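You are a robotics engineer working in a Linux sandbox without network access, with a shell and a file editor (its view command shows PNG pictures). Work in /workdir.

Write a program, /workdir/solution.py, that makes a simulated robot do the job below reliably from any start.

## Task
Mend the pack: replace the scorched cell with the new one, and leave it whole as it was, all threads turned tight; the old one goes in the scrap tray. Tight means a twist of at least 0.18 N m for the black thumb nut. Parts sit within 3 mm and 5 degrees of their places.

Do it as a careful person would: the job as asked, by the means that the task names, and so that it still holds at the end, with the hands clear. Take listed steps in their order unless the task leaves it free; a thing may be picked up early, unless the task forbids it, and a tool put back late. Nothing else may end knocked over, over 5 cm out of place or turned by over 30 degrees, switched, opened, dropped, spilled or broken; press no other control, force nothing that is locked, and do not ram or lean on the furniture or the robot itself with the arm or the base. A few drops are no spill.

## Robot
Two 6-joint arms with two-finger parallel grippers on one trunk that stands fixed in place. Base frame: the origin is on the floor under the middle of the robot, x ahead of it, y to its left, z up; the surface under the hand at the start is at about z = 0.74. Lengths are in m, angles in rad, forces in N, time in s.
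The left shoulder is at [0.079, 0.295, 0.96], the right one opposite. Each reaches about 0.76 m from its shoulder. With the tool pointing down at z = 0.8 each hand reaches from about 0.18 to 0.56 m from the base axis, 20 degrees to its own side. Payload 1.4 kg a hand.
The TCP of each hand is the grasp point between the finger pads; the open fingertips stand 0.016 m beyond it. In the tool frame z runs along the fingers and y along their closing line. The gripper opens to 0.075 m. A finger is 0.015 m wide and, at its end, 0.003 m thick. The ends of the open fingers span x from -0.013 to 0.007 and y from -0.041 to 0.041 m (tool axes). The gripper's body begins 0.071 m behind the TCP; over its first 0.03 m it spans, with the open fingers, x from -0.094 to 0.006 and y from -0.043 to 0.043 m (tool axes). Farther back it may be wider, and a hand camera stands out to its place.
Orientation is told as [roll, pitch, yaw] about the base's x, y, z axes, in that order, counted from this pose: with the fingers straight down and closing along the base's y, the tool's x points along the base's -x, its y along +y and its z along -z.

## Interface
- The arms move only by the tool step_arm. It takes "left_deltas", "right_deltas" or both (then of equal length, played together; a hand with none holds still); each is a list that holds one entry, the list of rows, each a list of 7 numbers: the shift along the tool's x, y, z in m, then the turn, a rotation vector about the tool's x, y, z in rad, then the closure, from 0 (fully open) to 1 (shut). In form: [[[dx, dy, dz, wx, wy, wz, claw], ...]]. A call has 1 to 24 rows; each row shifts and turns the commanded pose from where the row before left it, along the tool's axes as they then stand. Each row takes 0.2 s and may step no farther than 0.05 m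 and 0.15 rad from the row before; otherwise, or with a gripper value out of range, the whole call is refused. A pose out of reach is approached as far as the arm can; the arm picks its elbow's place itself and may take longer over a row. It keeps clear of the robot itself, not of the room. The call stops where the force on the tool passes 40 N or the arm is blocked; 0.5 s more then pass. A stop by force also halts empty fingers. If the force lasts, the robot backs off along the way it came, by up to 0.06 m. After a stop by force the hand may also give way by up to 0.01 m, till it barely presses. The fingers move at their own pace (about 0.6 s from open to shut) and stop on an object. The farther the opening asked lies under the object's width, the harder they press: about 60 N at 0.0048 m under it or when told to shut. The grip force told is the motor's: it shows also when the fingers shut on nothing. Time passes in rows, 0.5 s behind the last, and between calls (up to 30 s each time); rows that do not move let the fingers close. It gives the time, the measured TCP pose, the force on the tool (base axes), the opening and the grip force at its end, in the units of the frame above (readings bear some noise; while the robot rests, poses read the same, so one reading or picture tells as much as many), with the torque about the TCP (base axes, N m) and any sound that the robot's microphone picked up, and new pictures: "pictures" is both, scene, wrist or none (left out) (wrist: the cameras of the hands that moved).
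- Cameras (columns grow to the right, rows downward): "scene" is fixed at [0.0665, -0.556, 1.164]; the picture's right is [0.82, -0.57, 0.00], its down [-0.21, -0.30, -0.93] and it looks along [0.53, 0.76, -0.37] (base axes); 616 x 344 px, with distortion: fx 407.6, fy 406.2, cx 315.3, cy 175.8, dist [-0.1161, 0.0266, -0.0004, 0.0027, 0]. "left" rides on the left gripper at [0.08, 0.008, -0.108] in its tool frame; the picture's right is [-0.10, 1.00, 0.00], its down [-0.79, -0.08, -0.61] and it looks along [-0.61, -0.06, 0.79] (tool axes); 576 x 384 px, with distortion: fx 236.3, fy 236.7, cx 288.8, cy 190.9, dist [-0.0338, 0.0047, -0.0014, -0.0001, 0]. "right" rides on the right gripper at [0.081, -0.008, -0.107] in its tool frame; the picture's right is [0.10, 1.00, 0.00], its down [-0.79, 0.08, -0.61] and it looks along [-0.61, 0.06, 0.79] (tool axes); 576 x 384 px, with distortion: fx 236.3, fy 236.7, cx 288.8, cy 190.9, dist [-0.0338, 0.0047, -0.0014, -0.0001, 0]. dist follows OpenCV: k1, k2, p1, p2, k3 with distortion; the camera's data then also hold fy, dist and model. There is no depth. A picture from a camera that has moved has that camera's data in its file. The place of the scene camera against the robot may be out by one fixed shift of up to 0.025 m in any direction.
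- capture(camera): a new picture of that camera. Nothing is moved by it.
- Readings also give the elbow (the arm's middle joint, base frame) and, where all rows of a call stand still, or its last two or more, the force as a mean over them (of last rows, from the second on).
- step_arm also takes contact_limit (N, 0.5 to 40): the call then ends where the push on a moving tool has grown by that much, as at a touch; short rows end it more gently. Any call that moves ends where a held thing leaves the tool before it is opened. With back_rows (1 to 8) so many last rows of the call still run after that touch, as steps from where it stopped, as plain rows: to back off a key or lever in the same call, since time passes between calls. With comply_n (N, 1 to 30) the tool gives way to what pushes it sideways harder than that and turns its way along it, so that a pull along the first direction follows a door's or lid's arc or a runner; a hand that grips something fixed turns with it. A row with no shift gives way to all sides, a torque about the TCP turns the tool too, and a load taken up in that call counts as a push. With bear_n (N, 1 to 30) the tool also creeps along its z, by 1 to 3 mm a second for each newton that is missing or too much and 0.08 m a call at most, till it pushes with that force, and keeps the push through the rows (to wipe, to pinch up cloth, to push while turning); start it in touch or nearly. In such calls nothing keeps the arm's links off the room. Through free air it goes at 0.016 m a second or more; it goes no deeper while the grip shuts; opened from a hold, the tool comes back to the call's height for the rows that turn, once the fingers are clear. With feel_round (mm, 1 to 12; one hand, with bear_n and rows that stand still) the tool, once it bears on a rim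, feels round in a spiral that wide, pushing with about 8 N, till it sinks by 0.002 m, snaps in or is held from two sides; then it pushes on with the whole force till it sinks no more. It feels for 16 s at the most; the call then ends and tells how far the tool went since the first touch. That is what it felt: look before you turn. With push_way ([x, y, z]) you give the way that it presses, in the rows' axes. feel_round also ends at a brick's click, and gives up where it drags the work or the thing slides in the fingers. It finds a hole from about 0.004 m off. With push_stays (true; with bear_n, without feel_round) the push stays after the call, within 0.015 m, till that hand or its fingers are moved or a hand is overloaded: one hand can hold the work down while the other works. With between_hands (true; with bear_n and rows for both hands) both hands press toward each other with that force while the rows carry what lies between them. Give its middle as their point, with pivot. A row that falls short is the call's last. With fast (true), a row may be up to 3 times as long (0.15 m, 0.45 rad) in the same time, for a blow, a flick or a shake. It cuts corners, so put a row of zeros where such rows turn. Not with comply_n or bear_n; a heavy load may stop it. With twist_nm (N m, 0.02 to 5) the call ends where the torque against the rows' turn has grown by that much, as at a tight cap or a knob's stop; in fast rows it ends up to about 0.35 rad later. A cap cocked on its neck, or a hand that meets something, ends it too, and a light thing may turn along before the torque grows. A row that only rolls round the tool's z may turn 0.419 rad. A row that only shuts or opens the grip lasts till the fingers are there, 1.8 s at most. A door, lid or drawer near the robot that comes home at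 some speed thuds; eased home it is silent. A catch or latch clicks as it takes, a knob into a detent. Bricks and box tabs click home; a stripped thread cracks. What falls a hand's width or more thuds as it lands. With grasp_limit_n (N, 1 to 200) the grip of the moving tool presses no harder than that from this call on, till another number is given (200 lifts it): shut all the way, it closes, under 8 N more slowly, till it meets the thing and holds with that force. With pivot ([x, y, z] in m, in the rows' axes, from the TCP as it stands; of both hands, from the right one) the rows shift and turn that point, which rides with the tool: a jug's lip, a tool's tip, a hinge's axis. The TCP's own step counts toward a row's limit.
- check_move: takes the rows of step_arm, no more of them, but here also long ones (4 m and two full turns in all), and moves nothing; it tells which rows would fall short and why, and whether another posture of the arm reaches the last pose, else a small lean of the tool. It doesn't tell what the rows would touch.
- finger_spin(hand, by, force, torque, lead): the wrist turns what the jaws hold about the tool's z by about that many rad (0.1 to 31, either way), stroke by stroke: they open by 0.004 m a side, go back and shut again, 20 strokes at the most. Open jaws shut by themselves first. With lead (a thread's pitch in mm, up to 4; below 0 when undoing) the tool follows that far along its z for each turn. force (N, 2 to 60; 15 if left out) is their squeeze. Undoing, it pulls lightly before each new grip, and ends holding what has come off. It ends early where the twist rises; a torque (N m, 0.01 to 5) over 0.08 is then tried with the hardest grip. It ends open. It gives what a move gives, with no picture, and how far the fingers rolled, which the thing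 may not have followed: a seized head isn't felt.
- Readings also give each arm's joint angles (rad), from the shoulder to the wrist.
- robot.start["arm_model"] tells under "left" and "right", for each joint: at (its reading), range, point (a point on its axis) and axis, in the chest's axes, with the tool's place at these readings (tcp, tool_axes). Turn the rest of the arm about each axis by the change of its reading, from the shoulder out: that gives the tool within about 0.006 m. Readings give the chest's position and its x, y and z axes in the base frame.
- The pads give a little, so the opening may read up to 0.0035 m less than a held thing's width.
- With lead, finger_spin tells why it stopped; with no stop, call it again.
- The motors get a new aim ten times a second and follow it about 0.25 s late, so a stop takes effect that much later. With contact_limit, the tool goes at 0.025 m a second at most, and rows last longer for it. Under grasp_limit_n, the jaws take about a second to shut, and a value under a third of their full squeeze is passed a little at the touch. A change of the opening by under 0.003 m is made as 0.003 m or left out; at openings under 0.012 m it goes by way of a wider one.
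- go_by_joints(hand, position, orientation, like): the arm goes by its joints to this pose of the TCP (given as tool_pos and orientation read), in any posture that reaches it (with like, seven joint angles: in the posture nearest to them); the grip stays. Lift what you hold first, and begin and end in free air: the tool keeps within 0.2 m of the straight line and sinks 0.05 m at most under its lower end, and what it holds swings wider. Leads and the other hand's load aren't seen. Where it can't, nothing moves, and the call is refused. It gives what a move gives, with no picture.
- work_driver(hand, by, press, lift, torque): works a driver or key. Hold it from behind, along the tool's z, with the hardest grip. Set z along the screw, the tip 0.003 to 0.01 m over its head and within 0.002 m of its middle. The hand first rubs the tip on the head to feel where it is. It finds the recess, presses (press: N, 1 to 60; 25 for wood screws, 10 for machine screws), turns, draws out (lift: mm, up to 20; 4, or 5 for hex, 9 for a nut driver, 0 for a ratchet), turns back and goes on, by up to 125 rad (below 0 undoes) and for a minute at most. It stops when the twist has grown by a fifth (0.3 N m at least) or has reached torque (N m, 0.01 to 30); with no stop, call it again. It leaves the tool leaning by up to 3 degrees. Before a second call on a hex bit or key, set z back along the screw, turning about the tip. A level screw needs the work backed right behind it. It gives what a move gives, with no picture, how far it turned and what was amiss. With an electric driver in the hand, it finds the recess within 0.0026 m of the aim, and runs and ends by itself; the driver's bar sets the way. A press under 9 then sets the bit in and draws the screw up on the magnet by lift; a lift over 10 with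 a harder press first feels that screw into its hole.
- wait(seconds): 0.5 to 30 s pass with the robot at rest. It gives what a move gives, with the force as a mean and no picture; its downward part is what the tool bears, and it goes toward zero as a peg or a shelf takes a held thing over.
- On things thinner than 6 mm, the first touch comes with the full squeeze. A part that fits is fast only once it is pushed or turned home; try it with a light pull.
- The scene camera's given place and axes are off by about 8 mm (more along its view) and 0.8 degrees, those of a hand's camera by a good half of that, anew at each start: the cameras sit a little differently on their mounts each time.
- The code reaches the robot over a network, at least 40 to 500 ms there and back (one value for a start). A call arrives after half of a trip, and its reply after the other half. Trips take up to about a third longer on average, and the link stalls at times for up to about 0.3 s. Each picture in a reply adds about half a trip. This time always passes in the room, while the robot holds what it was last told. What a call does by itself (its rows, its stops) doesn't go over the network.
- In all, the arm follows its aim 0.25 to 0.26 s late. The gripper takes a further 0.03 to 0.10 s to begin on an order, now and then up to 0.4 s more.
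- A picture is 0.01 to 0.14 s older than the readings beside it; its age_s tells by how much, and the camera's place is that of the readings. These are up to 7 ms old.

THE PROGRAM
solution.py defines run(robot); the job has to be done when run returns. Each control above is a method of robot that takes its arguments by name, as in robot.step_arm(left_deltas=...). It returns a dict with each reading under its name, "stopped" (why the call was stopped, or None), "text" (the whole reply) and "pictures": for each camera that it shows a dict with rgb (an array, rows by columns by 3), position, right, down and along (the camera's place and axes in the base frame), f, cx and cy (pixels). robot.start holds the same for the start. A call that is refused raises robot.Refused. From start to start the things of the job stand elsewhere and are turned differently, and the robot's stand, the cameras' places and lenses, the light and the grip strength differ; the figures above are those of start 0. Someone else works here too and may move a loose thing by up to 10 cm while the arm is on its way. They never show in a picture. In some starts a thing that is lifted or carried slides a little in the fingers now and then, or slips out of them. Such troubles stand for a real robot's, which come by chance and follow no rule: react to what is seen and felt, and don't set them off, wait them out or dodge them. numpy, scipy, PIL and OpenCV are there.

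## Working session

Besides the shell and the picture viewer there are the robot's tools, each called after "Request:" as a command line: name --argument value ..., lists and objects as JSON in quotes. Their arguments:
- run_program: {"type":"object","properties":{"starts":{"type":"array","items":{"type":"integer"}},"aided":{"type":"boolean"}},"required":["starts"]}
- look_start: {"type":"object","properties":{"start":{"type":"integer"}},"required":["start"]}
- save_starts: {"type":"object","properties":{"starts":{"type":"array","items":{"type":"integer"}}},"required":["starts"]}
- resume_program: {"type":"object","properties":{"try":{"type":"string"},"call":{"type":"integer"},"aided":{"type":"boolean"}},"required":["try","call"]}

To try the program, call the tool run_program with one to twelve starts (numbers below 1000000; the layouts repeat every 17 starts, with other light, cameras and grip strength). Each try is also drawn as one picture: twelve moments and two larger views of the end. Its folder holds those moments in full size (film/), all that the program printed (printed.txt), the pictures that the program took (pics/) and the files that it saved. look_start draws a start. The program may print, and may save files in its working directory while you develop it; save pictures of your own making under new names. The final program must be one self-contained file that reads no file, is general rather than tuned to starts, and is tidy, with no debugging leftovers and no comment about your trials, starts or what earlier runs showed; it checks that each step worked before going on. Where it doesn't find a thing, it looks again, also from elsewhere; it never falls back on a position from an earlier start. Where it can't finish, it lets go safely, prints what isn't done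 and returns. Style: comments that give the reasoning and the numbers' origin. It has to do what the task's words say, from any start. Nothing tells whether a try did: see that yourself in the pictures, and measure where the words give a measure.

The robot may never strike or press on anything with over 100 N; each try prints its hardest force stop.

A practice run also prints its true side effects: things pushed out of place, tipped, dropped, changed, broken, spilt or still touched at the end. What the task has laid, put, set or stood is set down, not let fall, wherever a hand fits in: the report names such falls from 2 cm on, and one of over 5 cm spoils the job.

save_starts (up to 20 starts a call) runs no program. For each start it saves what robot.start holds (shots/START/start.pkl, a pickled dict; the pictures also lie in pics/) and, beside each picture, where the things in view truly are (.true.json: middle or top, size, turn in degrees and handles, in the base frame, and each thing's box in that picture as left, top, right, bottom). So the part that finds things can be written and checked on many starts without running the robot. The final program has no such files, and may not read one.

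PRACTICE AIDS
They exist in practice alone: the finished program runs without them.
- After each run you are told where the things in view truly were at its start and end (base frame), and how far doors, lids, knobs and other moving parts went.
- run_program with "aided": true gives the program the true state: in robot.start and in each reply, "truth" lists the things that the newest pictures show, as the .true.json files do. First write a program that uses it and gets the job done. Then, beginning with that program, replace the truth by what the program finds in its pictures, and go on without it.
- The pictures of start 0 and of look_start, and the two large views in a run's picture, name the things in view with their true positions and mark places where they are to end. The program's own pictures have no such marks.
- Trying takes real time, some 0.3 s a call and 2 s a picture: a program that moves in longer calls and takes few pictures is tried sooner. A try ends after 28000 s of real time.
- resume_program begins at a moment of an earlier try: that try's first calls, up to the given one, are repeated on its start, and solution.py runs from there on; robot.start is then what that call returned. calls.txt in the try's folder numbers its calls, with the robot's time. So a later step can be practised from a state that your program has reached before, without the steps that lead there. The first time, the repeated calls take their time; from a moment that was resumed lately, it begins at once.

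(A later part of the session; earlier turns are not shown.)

```bash
cd /workdir; awk '/persist\(put the scorched/{f=1} /persist\(screw on the right/{f=0} f' runs/029_start217/note.txt | grep "look#\|spot\|!! [a-z_]*: Mishap\|pick(\|set_down(\|insert(\|shed(\|persist\|STOP\|TEXT" | grep -v "!! \(fetch\|scrap\|put_back\)" | sed 's/  */ /g; s/\[ /[/g; s/ roll -*[01]>/>/; s/slid.*//' | cut -c1-150 | head -125
```

```text
1015.0 c383 persist(put the scorched cell in the tray, outer)
1015.0 c383 pick(scorched cell, <0.0 0.0 50.0 yaw -75 tilt 30>)
1035.5 c386 look#58 left <1.3 -28.7 94.5 yaw -75 tilt 30> scorched cell True [0.0 -30.2 12.1 | 0.1 0.1 0.0]
1038.5 c388 look#59 left <1.7 -28.9 92.8 yaw -75 tilt 30> scorched cell True [0.2 -30.4 12.0 | 0.1 -0.0 0.0]
1042.8 c391 look#60 left <1.8 -29.6 64.6 yaw -75 tilt 30> scorched cell True [0.3 -30.4 11.8 | 0.1 -0.2 -0.0]
1063.2 c405 look#61 left <-3.2 -30.5 125.7 yaw -75 tilt 30> HELD [-3.1 -31.5 73.7 | 0.1 0.2 0.3] 
1063.2 c405 set_down(scorched cell, [-170.0 -160.0 0.0 | 0.0 0.0 75.0])
1082.6 c407 look#62 left <-170.5 -162.2 130.8 yaw -1 tilt 31 roll -2> HELD [-170.4 -163.9 78.5 | -1.0 1.8 73.9] 
1082.6 c407 !! set_down: Mishap the place for the scorched cell isn't free
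1085.5 c409 look#63 left <-170.1 -158.9 129.4 yaw -1 tilt 30> HELD [-170.4 -160.1 77.3 | -0.3 1.8 74.2] 
1085.5 c409 spot right nut 0.28 cpu 1.1
1090.2 c411 look#64 left <-70.1 -107.1 190.1 yaw -14 tilt 30> HELD [-70.6 -106.6 138.0 | 1.3 0.6 60.8] 
1090.2 c411 spot right nut 0.28 cpu 1.1
1095.0 c413 look#65 left <-204.8 -94.1 186.0 yaw -30 tilt 8 roll -2> HELD [-223.0 -85.3 137.9 | 18.0 15.7 44.6] 
1095.0 c413 spot right nut 0.28 cpu 2.0
1101.6 c415 look#66 left <6.8 -53.6 172.3 yaw -73 tilt 36 roll 2> HELD [10.0 -58.4 120.3 | -4.5 -3.3 1.5] 
1101.6 c415 spot right nut 0.41 [-98.1 -159.6 0.3 | -0.1 -0.1 -30.3] cpu 1.9
1101.6 c415 set_down(scorched cell, [-170.0 -160.0 0.0 | 0.0 0.0 75.0])
1121.4 c417 look#67 left <-170.0 -162.2 129.6 yaw -1 tilt 31> HELD [-169.4 -162.9 77.3 | -0.7 0.6 74.4] 
1121.4 c417 !! set_down: Mishap the place for the scorched cell isn't free
1124.3 c419 look#68 left <-170.3 -160.1 127.7 yaw -1 tilt 31> HELD [-169.7 -160.6 75.5 | -0.4 0.3 74.5] 
1124.3 c419 spot contact strip 0.65 [-99.0 -1.0 -0.4 | 0.3 1.6 0.1] cpu 0.9
1124.3 c419 set_down(scorched cell, [-170.0 -160.0 0.0 | 0.0 0.0 75.0])
1141.8 c421 look#69 left <-169.7 -159.3 128.7 yaw -0 tilt 31> HELD [-169.4 -159.2 76.5 | 0.4 0.0 74.8] 
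1145.4 c423 look#70 left <-170.5 -157.4 82.8 yaw 0 tilt 31> HELD [-170.2 -157.2 30.7 | 0.6 0.1 75.1] 
1156.0 c431 look#71 left <-169.2 -159.9 51.0 yaw 0 tilt 32> scorched cell True [-169.9 -159.1 -0.3 | 0.0 0.0 75.2]
1166.4 c432 pick(scorched cell, <0.0 0.0 50.0 yaw -75 tilt 25>)
1172.8 c435 look#72 right <-173.9 -160.8 85.7 yaw 0 tilt 25> scorched cell True [-169.9 -158.4 -0.3 | 0.1 0.3 75.2]
1175.7 c437 look#73 right <-170.8 -157.9 78.1 yaw 0 tilt 25> scorched cell True [-169.9 -158.2 -0.3 | 0.3 0.3 75.2]
1178.8 c439 look#74 right <-170.1 -157.4 50.0 yaw 0 tilt 25> scorched cell True [-170.4 -158.4 -0.1 | 0.2 0.6 75.2]
1185.3 c443 look#75 right <-171.7 -158.9 62.5 yaw 0 tilt 25> HELD [-171.7 -159.3 12.5 | -0.0 0.7 75.3] 
1185.3 c443 set_down(scorched cell, [1.7 -272.4 4.0 | 0.0 0.0 75.0])
1190.7 c445 look#76 right <2.7 -272.4 128.4 yaw -0 tilt 26> scrap tray True [-0.3 -270.8 0.6 | -0.1 -0.3 0.0] HELD [3.3 -272.0 78.5 | 0.4 -0.7 74.8] 
1193.9 c447 look#77 right <-2.1 -271.6 85.9 yaw 0 tilt 25> scrap tray True [0.9 -270.7 0.0 | -0.1 -0.0 0.1] HELD [-1.6 -271.6 35.9 | 0.1 0.1 75.0] 
1205.7 c456 look#78 right <2.3 -269.7 53.1 yaw 0 tilt 26> scorched cell True [2.4 -269.8 3.3 | -0.2 0.1 75.0]
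1205.7 c456 persist(put in the new cell, outer, new cell)
1211.0 c457 pick(new cell, <0.0 -0.0 50.0 yaw -0 tilt 30>)
1216.5 c460 look#79 left <-60.3 197.4 85.3 yaw -5 tilt 30> new cell True [-58.8 200.4 -0.3 | -0.1 0.1 -4.4]
1219.4 c462 look#80 left <-59.0 199.8 78.7 yaw -5 tilt 30> new cell True [-58.6 200.5 -0.4 | -0.1 0.0 -4.4]
1222.5 c464 look#81 left <-58.8 201.1 49.8 yaw -4 tilt 30> new cell True [-58.7 200.5 -0.2 | -0.1 -0.1 -4.4]
1228.9 c468 look#82 left <-57.3 201.1 62.8 yaw -4 tilt 30> HELD [-58.9 201.3 12.3 | 0.1 -0.1 -4.4] 
1228.9 c468 set_down(new cell, [-170.0 160.0 0.0 | 0.0 0.0 0.0])
1242.8 c470 look#83 left <-169.1 160.3 125.4 yaw -0 tilt 30> HELD [-171.1 160.3 74.8 | -0.2 0.3 -0.2] 
1246.2 c472 look#84 left <-168.9 158.7 79.9 yaw -0 tilt 30> HELD [-170.8 158.6 29.3 | -0.3 0.2 -0.2] 
1258.0 c481 look#85 left <-166.2 159.6 50.7 yaw -0 tilt 31> new cell True [-167.2 159.2 0.3 | -0.2 0.1 0.1]
1258.0 c481 pick(new cell, <0.0 -0.0 50.0 yaw -0 tilt 30>)
1263.2 c484 look#86 left <-165.1 160.1 84.1 yaw 0 tilt 30> new cell True [-167.4 159.5 0.1 | -0.1 0.3 0.1]
1266.2 c486 look#87 left <-167.4 160.2 78.5 yaw 0 tilt 30> new cell True [-167.7 159.2 0.2 | -0.1 0.4 0.1]
1269.3 c488 look#88 left <-167.0 159.9 51.6 yaw 0 tilt 30> new cell True [-167.3 159.1 0.4 | -0.1 -0.0 0.1]
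1277.1 c493 look#89 left <-168.4 158.3 62.8 yaw 0 tilt 30> HELD [-168.5 158.7 13.0 | 0.2 -0.2 0.0] 
1277.1 c493 insert(new cell, [0.0 -30.0 12.0 | 0.0 0.0 -75.0])
1282.8 c495 look#90 left <-43.0 -28.9 129.4 yaw -74 tilt 30> HELD [-42.3 -27.8 79.6 | 1.0 -0.1 -74.2] 
1286.7 c497 look#91 left <-3.4 -29.8 134.3 yaw -75 tilt 29> HELD [-4.3 -28.4 84.6 | 0.0 1.8 -74.8] 
1286.7 c497 !! insert: Mishap the new cell has shifted in the fingers
1290.2 c499 look#92 left <-0.4 -29.5 142.7 yaw -75 tilt 30> HELD [-0.1 -28.7 93.0 | 0.5 -0.0 -74.8] 
1290.2 c499 spot contact strip 0.30 [-91.6 -8.1 -1.0 | -1.1 -1.2 0.3] cpu 1.1
1294.2 c501 look#93 left <-3.4 -32.6 141.0 yaw -75 tilt 30> HELD [-3.5 -31.9 91.3 | 0.0 0.3 -74.9] 
1294.2 c501 spot right nut 0.36 [-98.1 -165.5 0.7 | -0.2 0.2 6.3] cpu 2.1
1294.2 c501 set_down(new cell, [-170.0 160.0 0.0 | 0.0 0.0 0.0])
1310.9 c503 look#94 left <-168.4 159.2 124.3 yaw -1 tilt 31> HELD [-168.1 159.3 74.6 | -0.3 -0.8 -0.7] 
1314.4 c505 look#95 left <-170.1 159.6 79.4 yaw -0 tilt 30> HELD [-170.8 159.7 29.7 | -0.2 0.4 -0.1] 
1326.1 c514 look#96 left <-168.4 158.3 50.4 yaw 0 tilt 30> new cell True [-168.5 159.3 0.2 | 0.1 0.2 0.2]
1326.1 c514 pick(new cell, <0.0 -0.0 50.0 yaw -0 tilt 30>)
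1331.2 c517 look#97 left <-166.1 157.7 85.2 yaw 0 tilt 31> new cell True [-169.4 159.5 0.2 | -0.1 0.4 0.2]
1334.3 c519 look#98 left <-168.5 158.2 79.1 yaw 0 tilt 30> new cell True [-169.3 159.7 0.1 | -0.1 0.2 0.2]
1337.3 c521 look#99 left <-168.1 158.3 51.5 yaw 0 tilt 30> new cell True [-169.0 159.5 0.2 | -0.3 0.1 0.2]
1348.9 c529 look#100 left <-169.8 160.2 63.5 yaw -0 tilt 30> HELD [-169.8 159.8 13.9 | -0.7 0.3 -0.2] 
1348.9 c529 set_down(new cell, [-170.0 160.0 0.0 | 0.0 0.0 0.0])
1362.2 c531 look#101 left <-170.8 161.2 125.2 yaw -1 tilt 30> HELD [-170.6 161.1 75.7 | -0.3 0.1 -0.3] 
1365.7 c533 look#102 left <-173.3 159.6 79.7 yaw -1 tilt 30> HELD [-173.4 159.6 30.2 | -0.3 0.4 -0.5] 
1377.3 c542 look#103 left <-167.9 159.0 50.1 yaw -0 tilt 31> new cell True [-168.0 159.3 0.2 | -0.1 0.1 -0.0]
1377.3 c542 pick(new cell, <0.0 -0.0 50.0 yaw -0 tilt 30>)
1382.5 c545 look#104 left <-165.3 158.7 85.7 yaw -0 tilt 31> new cell True [-168.5 159.8 0.1 | -0.2 0.2 -0.0]
1385.5 c547 look#105 left <-168.1 158.7 78.1 yaw 0 tilt 30> new cell True [-168.6 159.5 0.1 | -0.1 0.1 -0.0]
1388.6 c549 look#106 left <-167.9 158.4 50.6 yaw 0 tilt 30> new cell True [-168.1 159.2 0.1 | -0.2 0.1 -0.0]
1396.4 c554 look#107 left <-168.0 159.4 62.8 yaw 0 tilt 30> HELD [-168.8 159.5 12.9 | 0.0 -0.3 -0.0] 
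1396.4 c554 insert(new cell, [0.0 -30.0 12.0 | 0.0 0.0 -75.0])
1402.1 c556 look#108 left <-41.1 -28.1 132.9 yaw -74 tilt 30> HELD [-40.7 -26.7 83.1 | 0.7 -0.2 -74.4] 
1405.9 c558 look#109 left <-3.2 -30.9 135.8 yaw -75 tilt 30> HELD [-3.9 -29.4 86.1 | -0.1 0.9 -74.7] 
1423.7 c572 look#110 left <0.1 -30.9 103.3 yaw -75 tilt 30> HELD [-0.1 -29.9 53.6 | -0.2 0.1 -74.9] 
1435.1 c581 look#111 left <0.8 -30.8 91.8 yaw -75 tilt 30> HELD [0.5 -29.8 42.2 | -0.1 0.2 -74.9] 
1438.5 c583 look#112 left <-0.3 -30.1 95.6 yaw -75 tilt 30> HELD [-0.7 -28.7 46.0 | 0.1 0.6 -74.8] 
1449.9 c592 look#113 left <0.8 -32.0 91.5 yaw -75 tilt 31> HELD [0.9 -31.6 42.3 | -0.2 -0.5 -75.2] 
1453.6 c594 look#114 left <-0.2 -31.4 96.1 yaw -75 tilt 31> HELD [-0.6 -30.8 46.9 | -0.4 0.2 -75.1] 
1469.1 c606 look#115 left <1.6 -31.7 91.4 yaw -75 tilt 31> HELD [1.6 -31.1 42.2 | -0.1 -0.2 -75.1] 
1472.7 c608 look#116 left <0.3 -30.9 95.3 yaw -75 tilt 31> HELD [-0.7 -26.6 46.1 | 1.8 2.5 -75.0] 
1485.9 c618 look#117 left <3.2 -32.2 92.2 yaw -75 tilt 34> HELD [3.2 -30.4 42.9 | -0.0 -0.5 -74.7] 
1489.4 c620 look#118 left <-1.5 -31.4 96.0 yaw -75 tilt 34> HELD [-2.3 -29.3 46.7 | -0.5 0.7 -74.8] 
1517.3 c642 look#119 left <0.9 -32.3 61.9 yaw -75 tilt 34> HELD [0.7 -29.7 12.2 | 1.0 0.5 -74.7] 
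1520.9 c644 look#120 left <1.3 -32.5 59.4 yaw -75 tilt 34> new cell True [0.6 -31.0 12.2 | 0.1 0.1 -74.7]
1520.9 c644 spot contact strip 0.28 cpu 1.3
1520.9 c644 !! let_go: Mishap the contact strip isn't where it was
1527.9 c647 look#121 left <1.7 -34.0 95.9 yaw -75 tilt 34>
1527.9 c647 spot contact strip 0.33 [-100.9 -1.9 -1.0 | -0.3 -1.3 0.5] cpu 1.2
1532.0 c649 look#122 left <3.2 -34.9 98.8 yaw -75 tilt 35>
1532.0 c649 spot right nut 0.28 cpu 2.4
1540.2 c652 look#123 left <-69.5 -112.0 190.7 yaw -15 tilt 30>
1540.2 c652 spot right nut 0.28 cpu 1.2
1544.8 c654 look#124 left <-206.7 -95.6 187.4 yaw -29 tilt 8 roll -2>
1544.8 c654 spot right nut 0.37 [-99.5 -159.0 0.1 | -0.1 -0.0 6.1] cpu 2.2
1544.8 c654 persist(put in the contact strip, outer, contact strip)
1544.8 c654 pick(contact strip, <0.0 0.0 13.5 yaw -90 tilt 40>)
1554.2 c657 look#125 left <-100.8 -1.3 88.2 yaw -89 tilt 40 roll 2> contact strip False [-100.9 -1.9 -1.0 | -0.3 -1.3 0.5]
1554.2 c657 !! pick: Mishap the contact strip isn't where it was
1558.6 c660 look#126 left <-100.7 -1.4 88.1 yaw -89 tilt 41 roll 2>
1558.6 c660 spot contact strip 0.40 [-100.1 -1.4 -0.9 | -0.2 0.5 180.0] cpu 1.3
1558.6 c660 pick(contact strip, <-0.0 0.0 13.5 yaw 90 tilt 25>)
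1565.1 c663 look#127 left <-98.1 0.5 87.6 yaw -90 tilt 25> contact strip True [-99.9 -1.0 -0.5 | -0.1 0.1 179.8]
1568.8 c665 look#128 left <-98.5 0.7 43.4 yaw -90 tilt 25> contact strip True [-99.9 -0.8 -0.2 | -0.2 -0.2 179.7]
1573.2 c668 look#129 left <-99.9 -0.5 12.7 yaw -90 tilt 25> contact strip True [-100.0 -0.4 -0.2 | -0.2 -0.3 179.9]
1580.1 c672 look#130 left <-99.8 -1.4 23.4 yaw -90 tilt 25> HELD [-99.5 -0.3 11.1 | -0.6 -0.4 179.5] 
1580.1 c672 set_down(contact strip, [-170.0 240.0 0.0 | 0.0 0.0 0.0])
1589.9 c675 look#131 left <-170.1 236.8 86.0 yaw 90 tilt 25> HELD [-170.2 235.6 73.9 | -0.3 -0.3 -0.5] 
1593.4 c677 look#132 left <-168.5 241.4 43.0 yaw 90 tilt 25> HELD [-168.6 240.1 31.0 | -0.3 -0.2 -0.2] 
1606.4 c687 look#133 left <-169.0 243.1 12.0 yaw 90 tilt 26> contact strip True [-170.2 240.7 -0.1 | -0.3 -0.1 0.1]
1606.4 c687 pick(contact strip, <0.0 -0.0 13.5 yaw -90 tilt 25>)
1617.5 c691 look#134 left <-169.4 242.3 86.1 yaw -90 tilt 24> contact strip True [-172.0 238.7 -0.3 | -0.4 -0.1 0.1]
1620.8 c693 look#135 left <-173.3 239.4 41.4 yaw -90 tilt 25> contact strip True [-171.2 238.7 -0.1 | -0.0 -0.2 0.1]
1623.8 c695 look#136 left <-171.4 239.7 13.8 yaw -90 tilt 25> contact strip True [-170.8 239.3 0.2 | 0.2 -0.1 0.2]
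1630.5 c699 look#137 left <-169.3 239.8 26.7 yaw -90 tilt 25> HELD [-168.8 240.0 13.4 | 0.6 -1.0 0.1] 
1630.5 c699 set_down(contact strip, [-160.0 -240.0 0.0 | 0.0 0.0 0.0])
1638.2 c701 look#138 left <-163.6 -239.4 88.3 yaw -90 tilt 25> HELD [-163.2 -238.8 75.5 | 0.5 0.1 -0.4] 
1641.7 c703 look#139 left <-161.1 -239.8 43.7 yaw -90 tilt 25> HELD [-160.8 -239.4 30.7 | 0.1 -0.0 -0.1] 
1655.9 c714 look#140 left <-160.3 -241.2 11.2 yaw -90 tilt 25> contact strip True [-160.2 -241.5 -0.4 | 0.1 -0.1 -0.5]
1655.9 c714 pick(contact strip, <-0.0 -0.0 13.5 yaw -90 tilt 40>)
```

```bash
cd /workdir && ls && wc -l src/*.py && cat mk.sh && cat src/e_bench.py
```

```text
ba.py
cams.pkl
dev.py
e1.py
e2.py
ed.py
fake.py
final.py
fk
kin0.py
l0.pkl
l1.pkl
leaflets.pkl
lg.sh
lst.py
m.py
mk.sh
mont.py
o0
o1
o2
offs.py
only_survey.py
packs.pkl
pics
reg.py
reg0.txt
runs
see.py
shots
snap.py
solution.py
src
src_027
src_old
st22.pkl
start0
t1.py
t10.py
t11.py
t12.py
t13.py
t14.py
t15.py
t16.py
t17.py
t18.py
t19.py
t2.py
t20.py
t21.py
t22.py
t23.py
t24.py
t25.py
t26.py
t27.py
t28.py
t29.py
t3.py
t30.py
t4.py
t5.py
t6.py
t7.py
t8.py
t9.py
tidy1.py
tp.py
trace.py
tru.py
v
vlib.py
xjob.py
xlib.py
   102 src/a_head.py
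   200 src/b_model.py
   370 src/c_edges.py
   249 src/d_arm.py
   347 src/e_bench.py
   313 src/f_hands.py
   280 src/g_job.py
  1861 total
cat src/[a-g]_*.py > final.py
if [ "$1" = final ]; then cp final.py solution.py; else cat final.py trace.py > solution.py; fi
python3 -c "import solution"
# ---------------------------------------------------------------- knowing the bench

class Thing:
    """A body and what is known of it. Its pose is told in the bench frame, or in its holder's tool frame.

    seat: its place in the pack. While it is seated there, it is a landmark.
    nook: where on the mat it is best put aside. berth: the place there that the others leave to it, if any.
    grasp: the tool's pose on it when the jaws shut. taken: its pose in the jaws since then, or since it last slid.
    """

    def __init__(self, name, shape, seat=None, nook=(-100, 100)):
        self.name, self.shape, self.seat, self.nook = name, shape, seat, np.array(nook) * MM
        self.pose, self.floor = seat, 0 if seat is None else seat[2, 3]
        self.seated, self.missing = seat is not None, seat is None
        self.holder = self.grasp = self.taken = self.berth = None

    @property
    def middle(self):
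        return apply(self.pose, self.shape.middle)

    def guess(self, shift, angle):
        """Its likely pose on its floor, and the covariance of that for this leeway in mm and degrees."""
        place, firm = self.shape.laid(self.pose, self.floor), 0.7
        change = log(inv(self.pose) @ place)
        if norm(change[:3]) > 5 * MM or norm(change[3:]) > 8 * DEG:  # it is leaning on something
            place, firm = self.pose, 3
        return place, self.doubt(inv(place) @ pose(self.middle), spread((shift, shift, firm), (firm, firm, angle)))

    def doubt(self, frame, covariance):
        """A covariance, told about a frame in the thing's own, in its own axes. A round thing's spin is left alone."""
        carry = adjoint(frame)
        carry[5] *= not self.shape.is_round
        return carry @ covariance @ carry.T


class Relief:
    """How high these things stand over each cell of the bench."""

    CELL, HALF = 2.5 * MM, 240
    FLOOR = np.stack(np.meshgrid(*[np.arange(-HALF, HALF + 1) * CELL] * 2, [0], indexing="ij"), axis=-1)[:, :, 0]

    def __init__(self, things):
        points = np.vstack([apply(thing.pose, thing.shape.points) for thing in things])
        self.heights, self.widened = np.zeros(self.FLOOR.shape[:2], np.float32), {}
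        np.maximum.at(self.heights, self.cells(points), points[:, 2])

    @staticmethod
    def spots(step, reach):
        """A grid of points on the mat, as far out along x and y as `reach`."""
        return np.stack(np.meshgrid(*(np.arange(-end, end, step) for end in reach), 0.0), axis=-1).reshape(-1, 3)

    @classmethod
    def cells(cls, points):
        at = np.clip(np.rint(points[..., :2] / cls.CELL).astype(int) + cls.HALF, 0, 2 * cls.HALF)
        return at[..., 0], at[..., 1]

    def within(self, margin):
        """The greatest height within this margin of each cell."""
        if margin not in self.widened:
            disc = cv2.getStructuringElement(cv2.MORPH_ELLIPSE, (2 * round(margin / self.CELL) + 1,) * 2)
            self.widened[margin] = cv2.dilate(self.heights, disc)
        return self.widened[margin]

    def gap(self, frames, points, margin, floor=0):
        """For each frame, the least height of its points over whatever stands within the margin."""
        heights = np.maximum(self.within(margin), floor)

        def least(some):
            moved = apply(some, points)
            return (moved[..., 2] - heights[self.cells(moved)]).min(-1)

        return in_batches(least, frames)


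def finger_points(opening):
    return np.vstack([FINGER_POINTS[side] + side * opening / 2 * Y for side in (-1, 1)])


def arch(heights):
    """The lowest arch over a row of heights."""
    ramps = 0.05 * np.linspace(-1, 1, 101)[:, None] ** 3 * np.arange(len(heights))
    return ((heights - ramps).max(1, keepdims=True) + ramps).min(0)


# The left hand's lookouts (x, y, z in mm, yaw and tilt in degrees); the right one's are their mirror images.
# Between them they show the mat all round the pack, and they turn each joint far enough to tell its errors.
LOOKOUTS = ((-130, 20, 200, 0, 5), (-70, -110, 190, -15, 30), (-10, 90, 180, -85, 22), (-70, 170, 180, 30, 15))
FAR_LOOKOUTS = ((-170, 250, 200, 0, 0), (20, 290, 180, -70, 15), (-200, -100, 200, -30, 0), (20, -60, 180, -75, 35))
# These are told in the base frame. They stay over the bench's near edge and well above the pack's height.
FIRST_VIEWS = tuple((260, y, 1020, yaw, tilt) for y, yaw, tilt in
                    ((140, -10, 25), (80, -35, 25), (250, -30, 20), (140, 25, 25), (100, 0, 10), (0, -20, 20)))
SIGHTED = 0.28  # the merit from which a sighting counts; a thing in plain view gets 0.35 to 0.8


class Bench:
    """What is on the bench, kept up to date from the hands' pictures, and safe ways for the hands over it."""

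    def __init__(self, robot):
        self.arms = [Arm(robot, "left"), Arm(robot, "right")]
        self.fixture, self.base = Thing("fixture", FIXTURE, pose()), Thing("base", BASE, pose())
        self.cells = [Thing("cell", GOOD_CELL, pose((0, y * MM, CELL_SEAT))) for y in SOCKETS]
        self.strip = Thing("contact strip", STRIP, up(STRIP_SEAT), (-100, 0))
        self.cover = Thing("cover", COVER, up(COVER_SEAT), (-170, 0))
        self.nuts = [Thing(side + " nut", NUT, pose((0, y * MM, NUT_SEAT)), (-100, 1.7 * y))
                     for side, y in zip(("left", "right"), STUDS)]
        self.tray, self.new_cell = Thing("scrap tray", TRAY), Thing("new cell", GOOD_CELL)
        self.leaflet, self.holder = Thing("leaflet", LEAFLET), Thing("cell holder", HOLDER)
        self.scenery = self.leaflet, self.holder  # only to be kept clear of
        self.things = [self.fixture, self.base, *self.cells, self.strip, self.cover, *self.nuts,
                       *self.scenery, self.tray, self.new_cell]
        self.bare = np.zeros(Relief.FLOOR.shape[:2], bool)  # where the mat showed when last seen
        self.arm, self.sight = self.arms[0], None  # the arm at work, and its last picture

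    def relief(self, without=None):
        return Relief([thing for thing in self.things if not (thing.missing or thing.holder or thing is without)])

    # ------------------------------------------------------------ looking

    def bodies(self, sought):
        """The known things, and them and the hand as bodies; those in `sought` numbered, at the poses it gives."""
        arm, numbers = self.arm, {thing: k + 1 for k, thing in enumerate(sought)}
        things = [thing for thing in self.things
                  if thing in sought or not thing.missing and thing.holder in (None, arm)]
        bodies = []
        for thing in things:
            place, rides = sought[thing][0] if thing in sought else thing.pose, thing.holder is arm
            number = numbers.get(thing, 0 if thing.seated else None)
            bodies.append(Body(thing.shape.solids, inv(arm.mount) @ place if rides else place, rides, number))
        return things, bodies + arm.hand() + [Body(MAT, pose(), False, None)]

    def fit(self, picture, sought, unsteady=0):
        """Fits the view, and the things in `sought`, which gives a pose and a covariance for each."""
        view, doubt, _ = self.arm.view()
        # The bench frame goes with the pack's base. That has some play on its fixture, and the cover has on the base.
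        loose = {self.fixture: (pose(), spread((0.5, 0.5, 0.2), (0.1, 0.1, 0.2)) + unsteady)}
        if self.cover.seated and self.cover not in sought:
            loose[self.cover] = self.cover.seat, spread((0.7, 0.7, 0.3), (0.15, 0.6, 0.4))
        sought = {**sought, **loose}
        return Fit(picture, view, self.bodies(sought)[1], [doubt + unsteady] + [doubt for _, doubt in sought.values()])

    def fit_with_held(self, picture, sought):
        """Fits these things and the held part, with ever more leeway for that until its outline is found."""
        part, number, best = self.arm.held, len(sought) + 1, None
        for shift, angle in ((0.6, 1), (4, 7), (9, 20)):
            # The jaws leave it free to slide and turn in their own plane only.
            leeway = spread((shift, 0.4, shift), (0.7 + angle / 8, angle, 0.7 + angle / 8))
            doubt = part.doubt(inv(part.taken) @ pose(GRIP), leeway)
            fit = self.fit(picture, {**sought, part: (part.taken, doubt)})
            slid = fit.shift[6 * number:6 * number + 6]
            strained = slid @ np.linalg.pinv(doubt, hermitian=True) @ slid > 12
            merit = fit.quality(number) - 0.1 * strained - 0.02 * shift
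            if best is None or merit > best[0]:
                best = merit, fit, shift
            if merit > 0.65 and not strained:
                break
        merit, fit, shift = best
        if merit > 0.3:
            part.pose = self.arm.mount @ fit.pose(number)
            part.taken = part.pose if shift > 1 else part.taken
        return fit

    def look(self, thing=None, shift=2, angle=2):
        """Takes a picture and learns all it can from it. Returns whether `thing` is within this leeway of its place."""
        arm = self.arm
        picture = arm.picture()
        sought = {thing: thing.guess(shift, angle)} if thing else {}
        fit = self.fit_with_held(picture, sought) if arm.held else self.fit(picture, sought)
        if thing and not fit.shows(1):
            thing.missing = True
            fit = self.fit(picture, {})
        elif thing:
            thing.pose, thing.missing = fit.pose(1), False
        if fit.found.sum() > 0.4 * fit.due.sum() or fit.due.sum() < 20:
            arm.learn(fit.shift[:6], fit.doubt[:6, :6])
        self.take_stock(picture, thing)
        return thing is not None and not thing.missing

    def take_stock(self, picture, checked):
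        """Notes where the mat is bare, and misses the loose things in whose places it shows."""
        things, bodies = self.bodies({})
        sight = self.sight = Sight(picture, self.arm.view()[0], bodies)
        for index, thing in enumerate(things):
            own = (sight.owner == index) & (sight.depth > 0)
            loose = not (thing.seated or thing.holder or thing is checked)
            if loose and own.sum() >= 15 and sight.mat[own].mean() > 0.65:
                thing.missing = True
        near_mat = (sight.owner == len(bodies) - 1) & (sight.depth > 0) & (sight.depth < 0.5)
        in_sight = cv2.erode(near_mat.astype(np.uint8), np.ones((5, 5)))
        at, seen = sight.find(Relief.FLOOR)
        self.bare = np.where(seen & (in_sight[at] > 0), sight.mat[at], self.bare)

    def spot(self, thing, sight=None, beat=SIGHTED):
        """Searches a picture, by default the last, for a thing. A sighting counts if its merit beats the one given.

        Returns the merit: the likeness in colour times the share of outline found, less for a far or partial view.
        """
        sight, shape, was_missing = sight or self.sight, thing.shape, thing.missing
        thing.missing = True
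        others = sight.hand + [body._replace(number=None) for body in self.bodies({})[1] if not body.rides]
        sight, thing.missing = Sight(sight.picture, sight.view, others), was_missing
        spots = Relief.spots(max(shape.size / 20, 5 * MM), (0.35, 0.6))
        spots[:, 2] = self.relief(thing).within(Relief.CELL)[Relief.cells(spots)]
        guesses = sight.scan(shape, spots[spots[:, 2] < 0.1], np.arange(0, 360, 15) * DEG)
        # What slips from the fingers may also have stayed where it was, or have dropped into its seat.
        for guess in guesses + [place for place in (thing.pose, thing.seat) if place is not None]:
            shift = 2 + shape.size / MM / 40
            leeway = spread((shift, shift, 1.5), (1.5, 1.5, 5))
            doubts = [spread(0.01, 0.01), thing.doubt(inv(guess) @ pose(apply(guess, shape.middle)), leeway)]
            fit = Fit(sight.picture, sight.view, others + [Body(shape.solids, guess, False, 1)], doubts)
            place = max((fit.pose(1) @ flip for flip in shape.flips), key=lambda place: sight.agreement(shape, place))
            merit = sight.likeness(shape, place, pose()[None])[0] * fit.found[1] / (fit.due[1] + 15)
            if fit.shows(1) and merit > beat:
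                beat, thing.pose, thing.missing = merit, place, False
                thing.floor = apply(guess, shape.points)[:, 2].min()
        return beat

    def go_to(self, lookout, frame=pose()):
        x, y, z, yaw, tilt = lookout
        side = self.arm.side
        self.travel(frame @ tool_pose(np.array([x, side * y, z]) * MM, side * yaw * DEG, tilt * DEG), roughly=True)
        if self.arm.claw and not self.arm.held:
            self.arm.play(self.arm.pause(1, OPEN))

    def visit(self, lookout):
        self.go_to(lookout)
        self.look()
        return self.sight

    def find(self, thing):
        """Searches for a missing thing: from where the hand is, then from both hands' lookouts, nearest first."""
        self.travel(self.arm.tool, roughly=True)
        self.look()
        last = thing.nook if thing.pose is None else thing.middle[:2]
        for arm in sorted(self.arms, key=lambda arm: arm is not self.arm):
            mirrored = last * [1, arm.side] / MM
            for lookout in sorted(LOOKOUTS + FAR_LOOKOUTS, key=lambda at: norm(at[:2] - mirrored)):
                self.spot(thing)
                if not thing.missing:
                    return
                self.use(arm)
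                self.visit(lookout)
        self.spot(thing)
        if thing.missing:
            raise Unfinished(f"the {thing.name} is nowhere to be seen")

    def lost(self):
        return [thing for thing in self.things if thing.missing and thing not in self.scenery]

    def find_pack(self, pack):
        """Searches the present view for the whole pack, and ties this arm's bench frame to it."""
        arm = self.arm
        picture, view = arm.picture(), arm.view()[0]
        # Until then the camera's pitch is off by some degrees, so the pack may seem to hover or to be sunk.
        others = arm.hand() + [Body(MAT, up(-0.1), False, None)]
        spots = Relief.spots(12.5 * MM, (0.25, 0.4))
        guesses = Sight(picture, view, others).scan(pack, spots, np.arange(-80, 81, 10) * DEG, rise=20 * MM)
        doubts = [spread(0.01, 0.01), spread((6, 6, 10), 4)]
        fits = [Fit(picture, view, others + [Body(pack.solids, guess, False, 1)], doubts) for guess in guesses]
        fits = [fit for fit in fits if fit.quality(1) > 0.6 and fit.found[1] > 100]
        if fits:
            arm.tie(view @ max(fits, key=lambda fit: fit.quality(1)).pose(1))
        return bool(fits)

    def find_leaflet(self, sights):
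        """Places the leaflet behind the pack so that these pictures show the mat before its foot, and not on it."""
        slope = np.tan(60 * DEG)
        points = np.array([(x, y, max(x, 0) * slope) for x in (-20, -6, 4, 12) for y in range(-200, 201, 25)]) * MM
        grid = np.stack(np.meshgrid(np.arange(60, 280, 6), np.arange(-300, 301, 15), 0), axis=-1).reshape(-1, 1, 3)
        places = (pose(grid * MM) @ turn(np.arange(-30, 31, 3) * DEG)).reshape(-1, 4, 4)
        right, wrong = np.zeros((2, len(places)))
        for sight in sights:
            at, seen = sight.find(apply(places, points))
            fits = sight.mat[at] == (points[:, 0] < 0)
            right, wrong = right + (seen & fits).sum(1), wrong + (seen & ~fits).sum(1)
        best = (right - 2 * wrong).argmax()
        if right[best] > 4 * wrong[best]:
            self.leaflet.pose, self.leaflet.missing = places[best], False

    def survey(self):
        """Finds the pack from afar, has each arm find its fingers and the pack from near, and searches the bench."""
        pack = Shape([solid.moved(thing.pose) for thing in self.things if thing.seated for solid in thing.shape.solids])
        left, right = self.arms
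        self.use(left)
        for view in FIRST_VIEWS:
            self.go_to(view, inv(left.bench))
            if self.find_pack(pack):
                break
        else:
            raise Unfinished("the pack is nowhere to be seen")
        right.bench, sights = left.bench, []
        for arm in self.arms:
            self.use(arm)
            for lookout in LOOKOUTS + FAR_LOOKOUTS:
                self.go_to(lookout)
                if arm.find_fingers() and self.find_pack(pack):
                    break
            else:
                raise Unfinished(f"the {arm.name} hand doesn't see its fingers and the pack")
            sights += [self.visit(lookout) for lookout in LOOKOUTS]
        self.find_leaflet(sights)
        for thing in (self.holder, self.tray, self.new_cell):
            merit = SIGHTED
            for sight in sights:
                merit = self.spot(thing, sight, merit)

    # ------------------------------------------------------------ travelling

    def use(self, arm):
        """Puts this arm to work, and the other out of its way."""
        for other in self.arms:
            if other is not arm and np.abs(other.joints - other.home).max() > 0.1:
                self.route(other, other.home)
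        self.arm = arm

    def travel(self, goal, roughly=False):
        """Takes the hand to the lowest safe place straight over a goal; with `roughly`, over the nearest in reach."""
        end, room = self.arm.solve(goal, spare=0.12 * roughly)
        if room < 0 and not roughly:
            raise Mishap(f"a pose is out of the {self.arm.name} arm's reach")
        self.route(self.arm, end)

    def route(self, arm, end):
        """Goes straight up, and along the joints' direct way to these readings, arched over what is in the way."""
        relief = self.relief()
        load = [apply(arm.held.pose, arm.held.shape.sparse)] if arm.held else []
        points = np.vstack([finger_points(arm.width), BODY_POINTS, *load])
        path = np.linspace(arm.joints, end, 40)
        direct = poses = arm.true_pose(path)[0]
        lift = np.zeros(len(path))
        for _ in range(6):
            # It stays 12 mm above a cell's height everywhere, since a loose thing may have been moved.
            short = 12 * MM - relief.gap(poses, points, 15 * MM, floor=65 * MM)
            if short.max() < 3 * MM:
                break
            lift = arch(np.maximum(lift + short, 0))
            path = arm.solve(up(lift) @ direct, path)[0]
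            poses = arm.true_pose(path)[0]
        else:
            raise Mishap(f"the {arm.name} arm has no clear way")
        # The arm trails its aim by a quarter of a second: a row at rest keeps it from cutting the corner.
        rows = arm.rows_by_joints(path[:1], 0.02) + arm.pause() if lift[0] > 3 * MM else []
        arm.play(rows + arm.rows_by_joints(path, 0.03 if arm.held else 0.04))
        arm.wound[:] = 0
        arm.correct(poses[-1], 0.4)
        arm.wound[:] = 0
```

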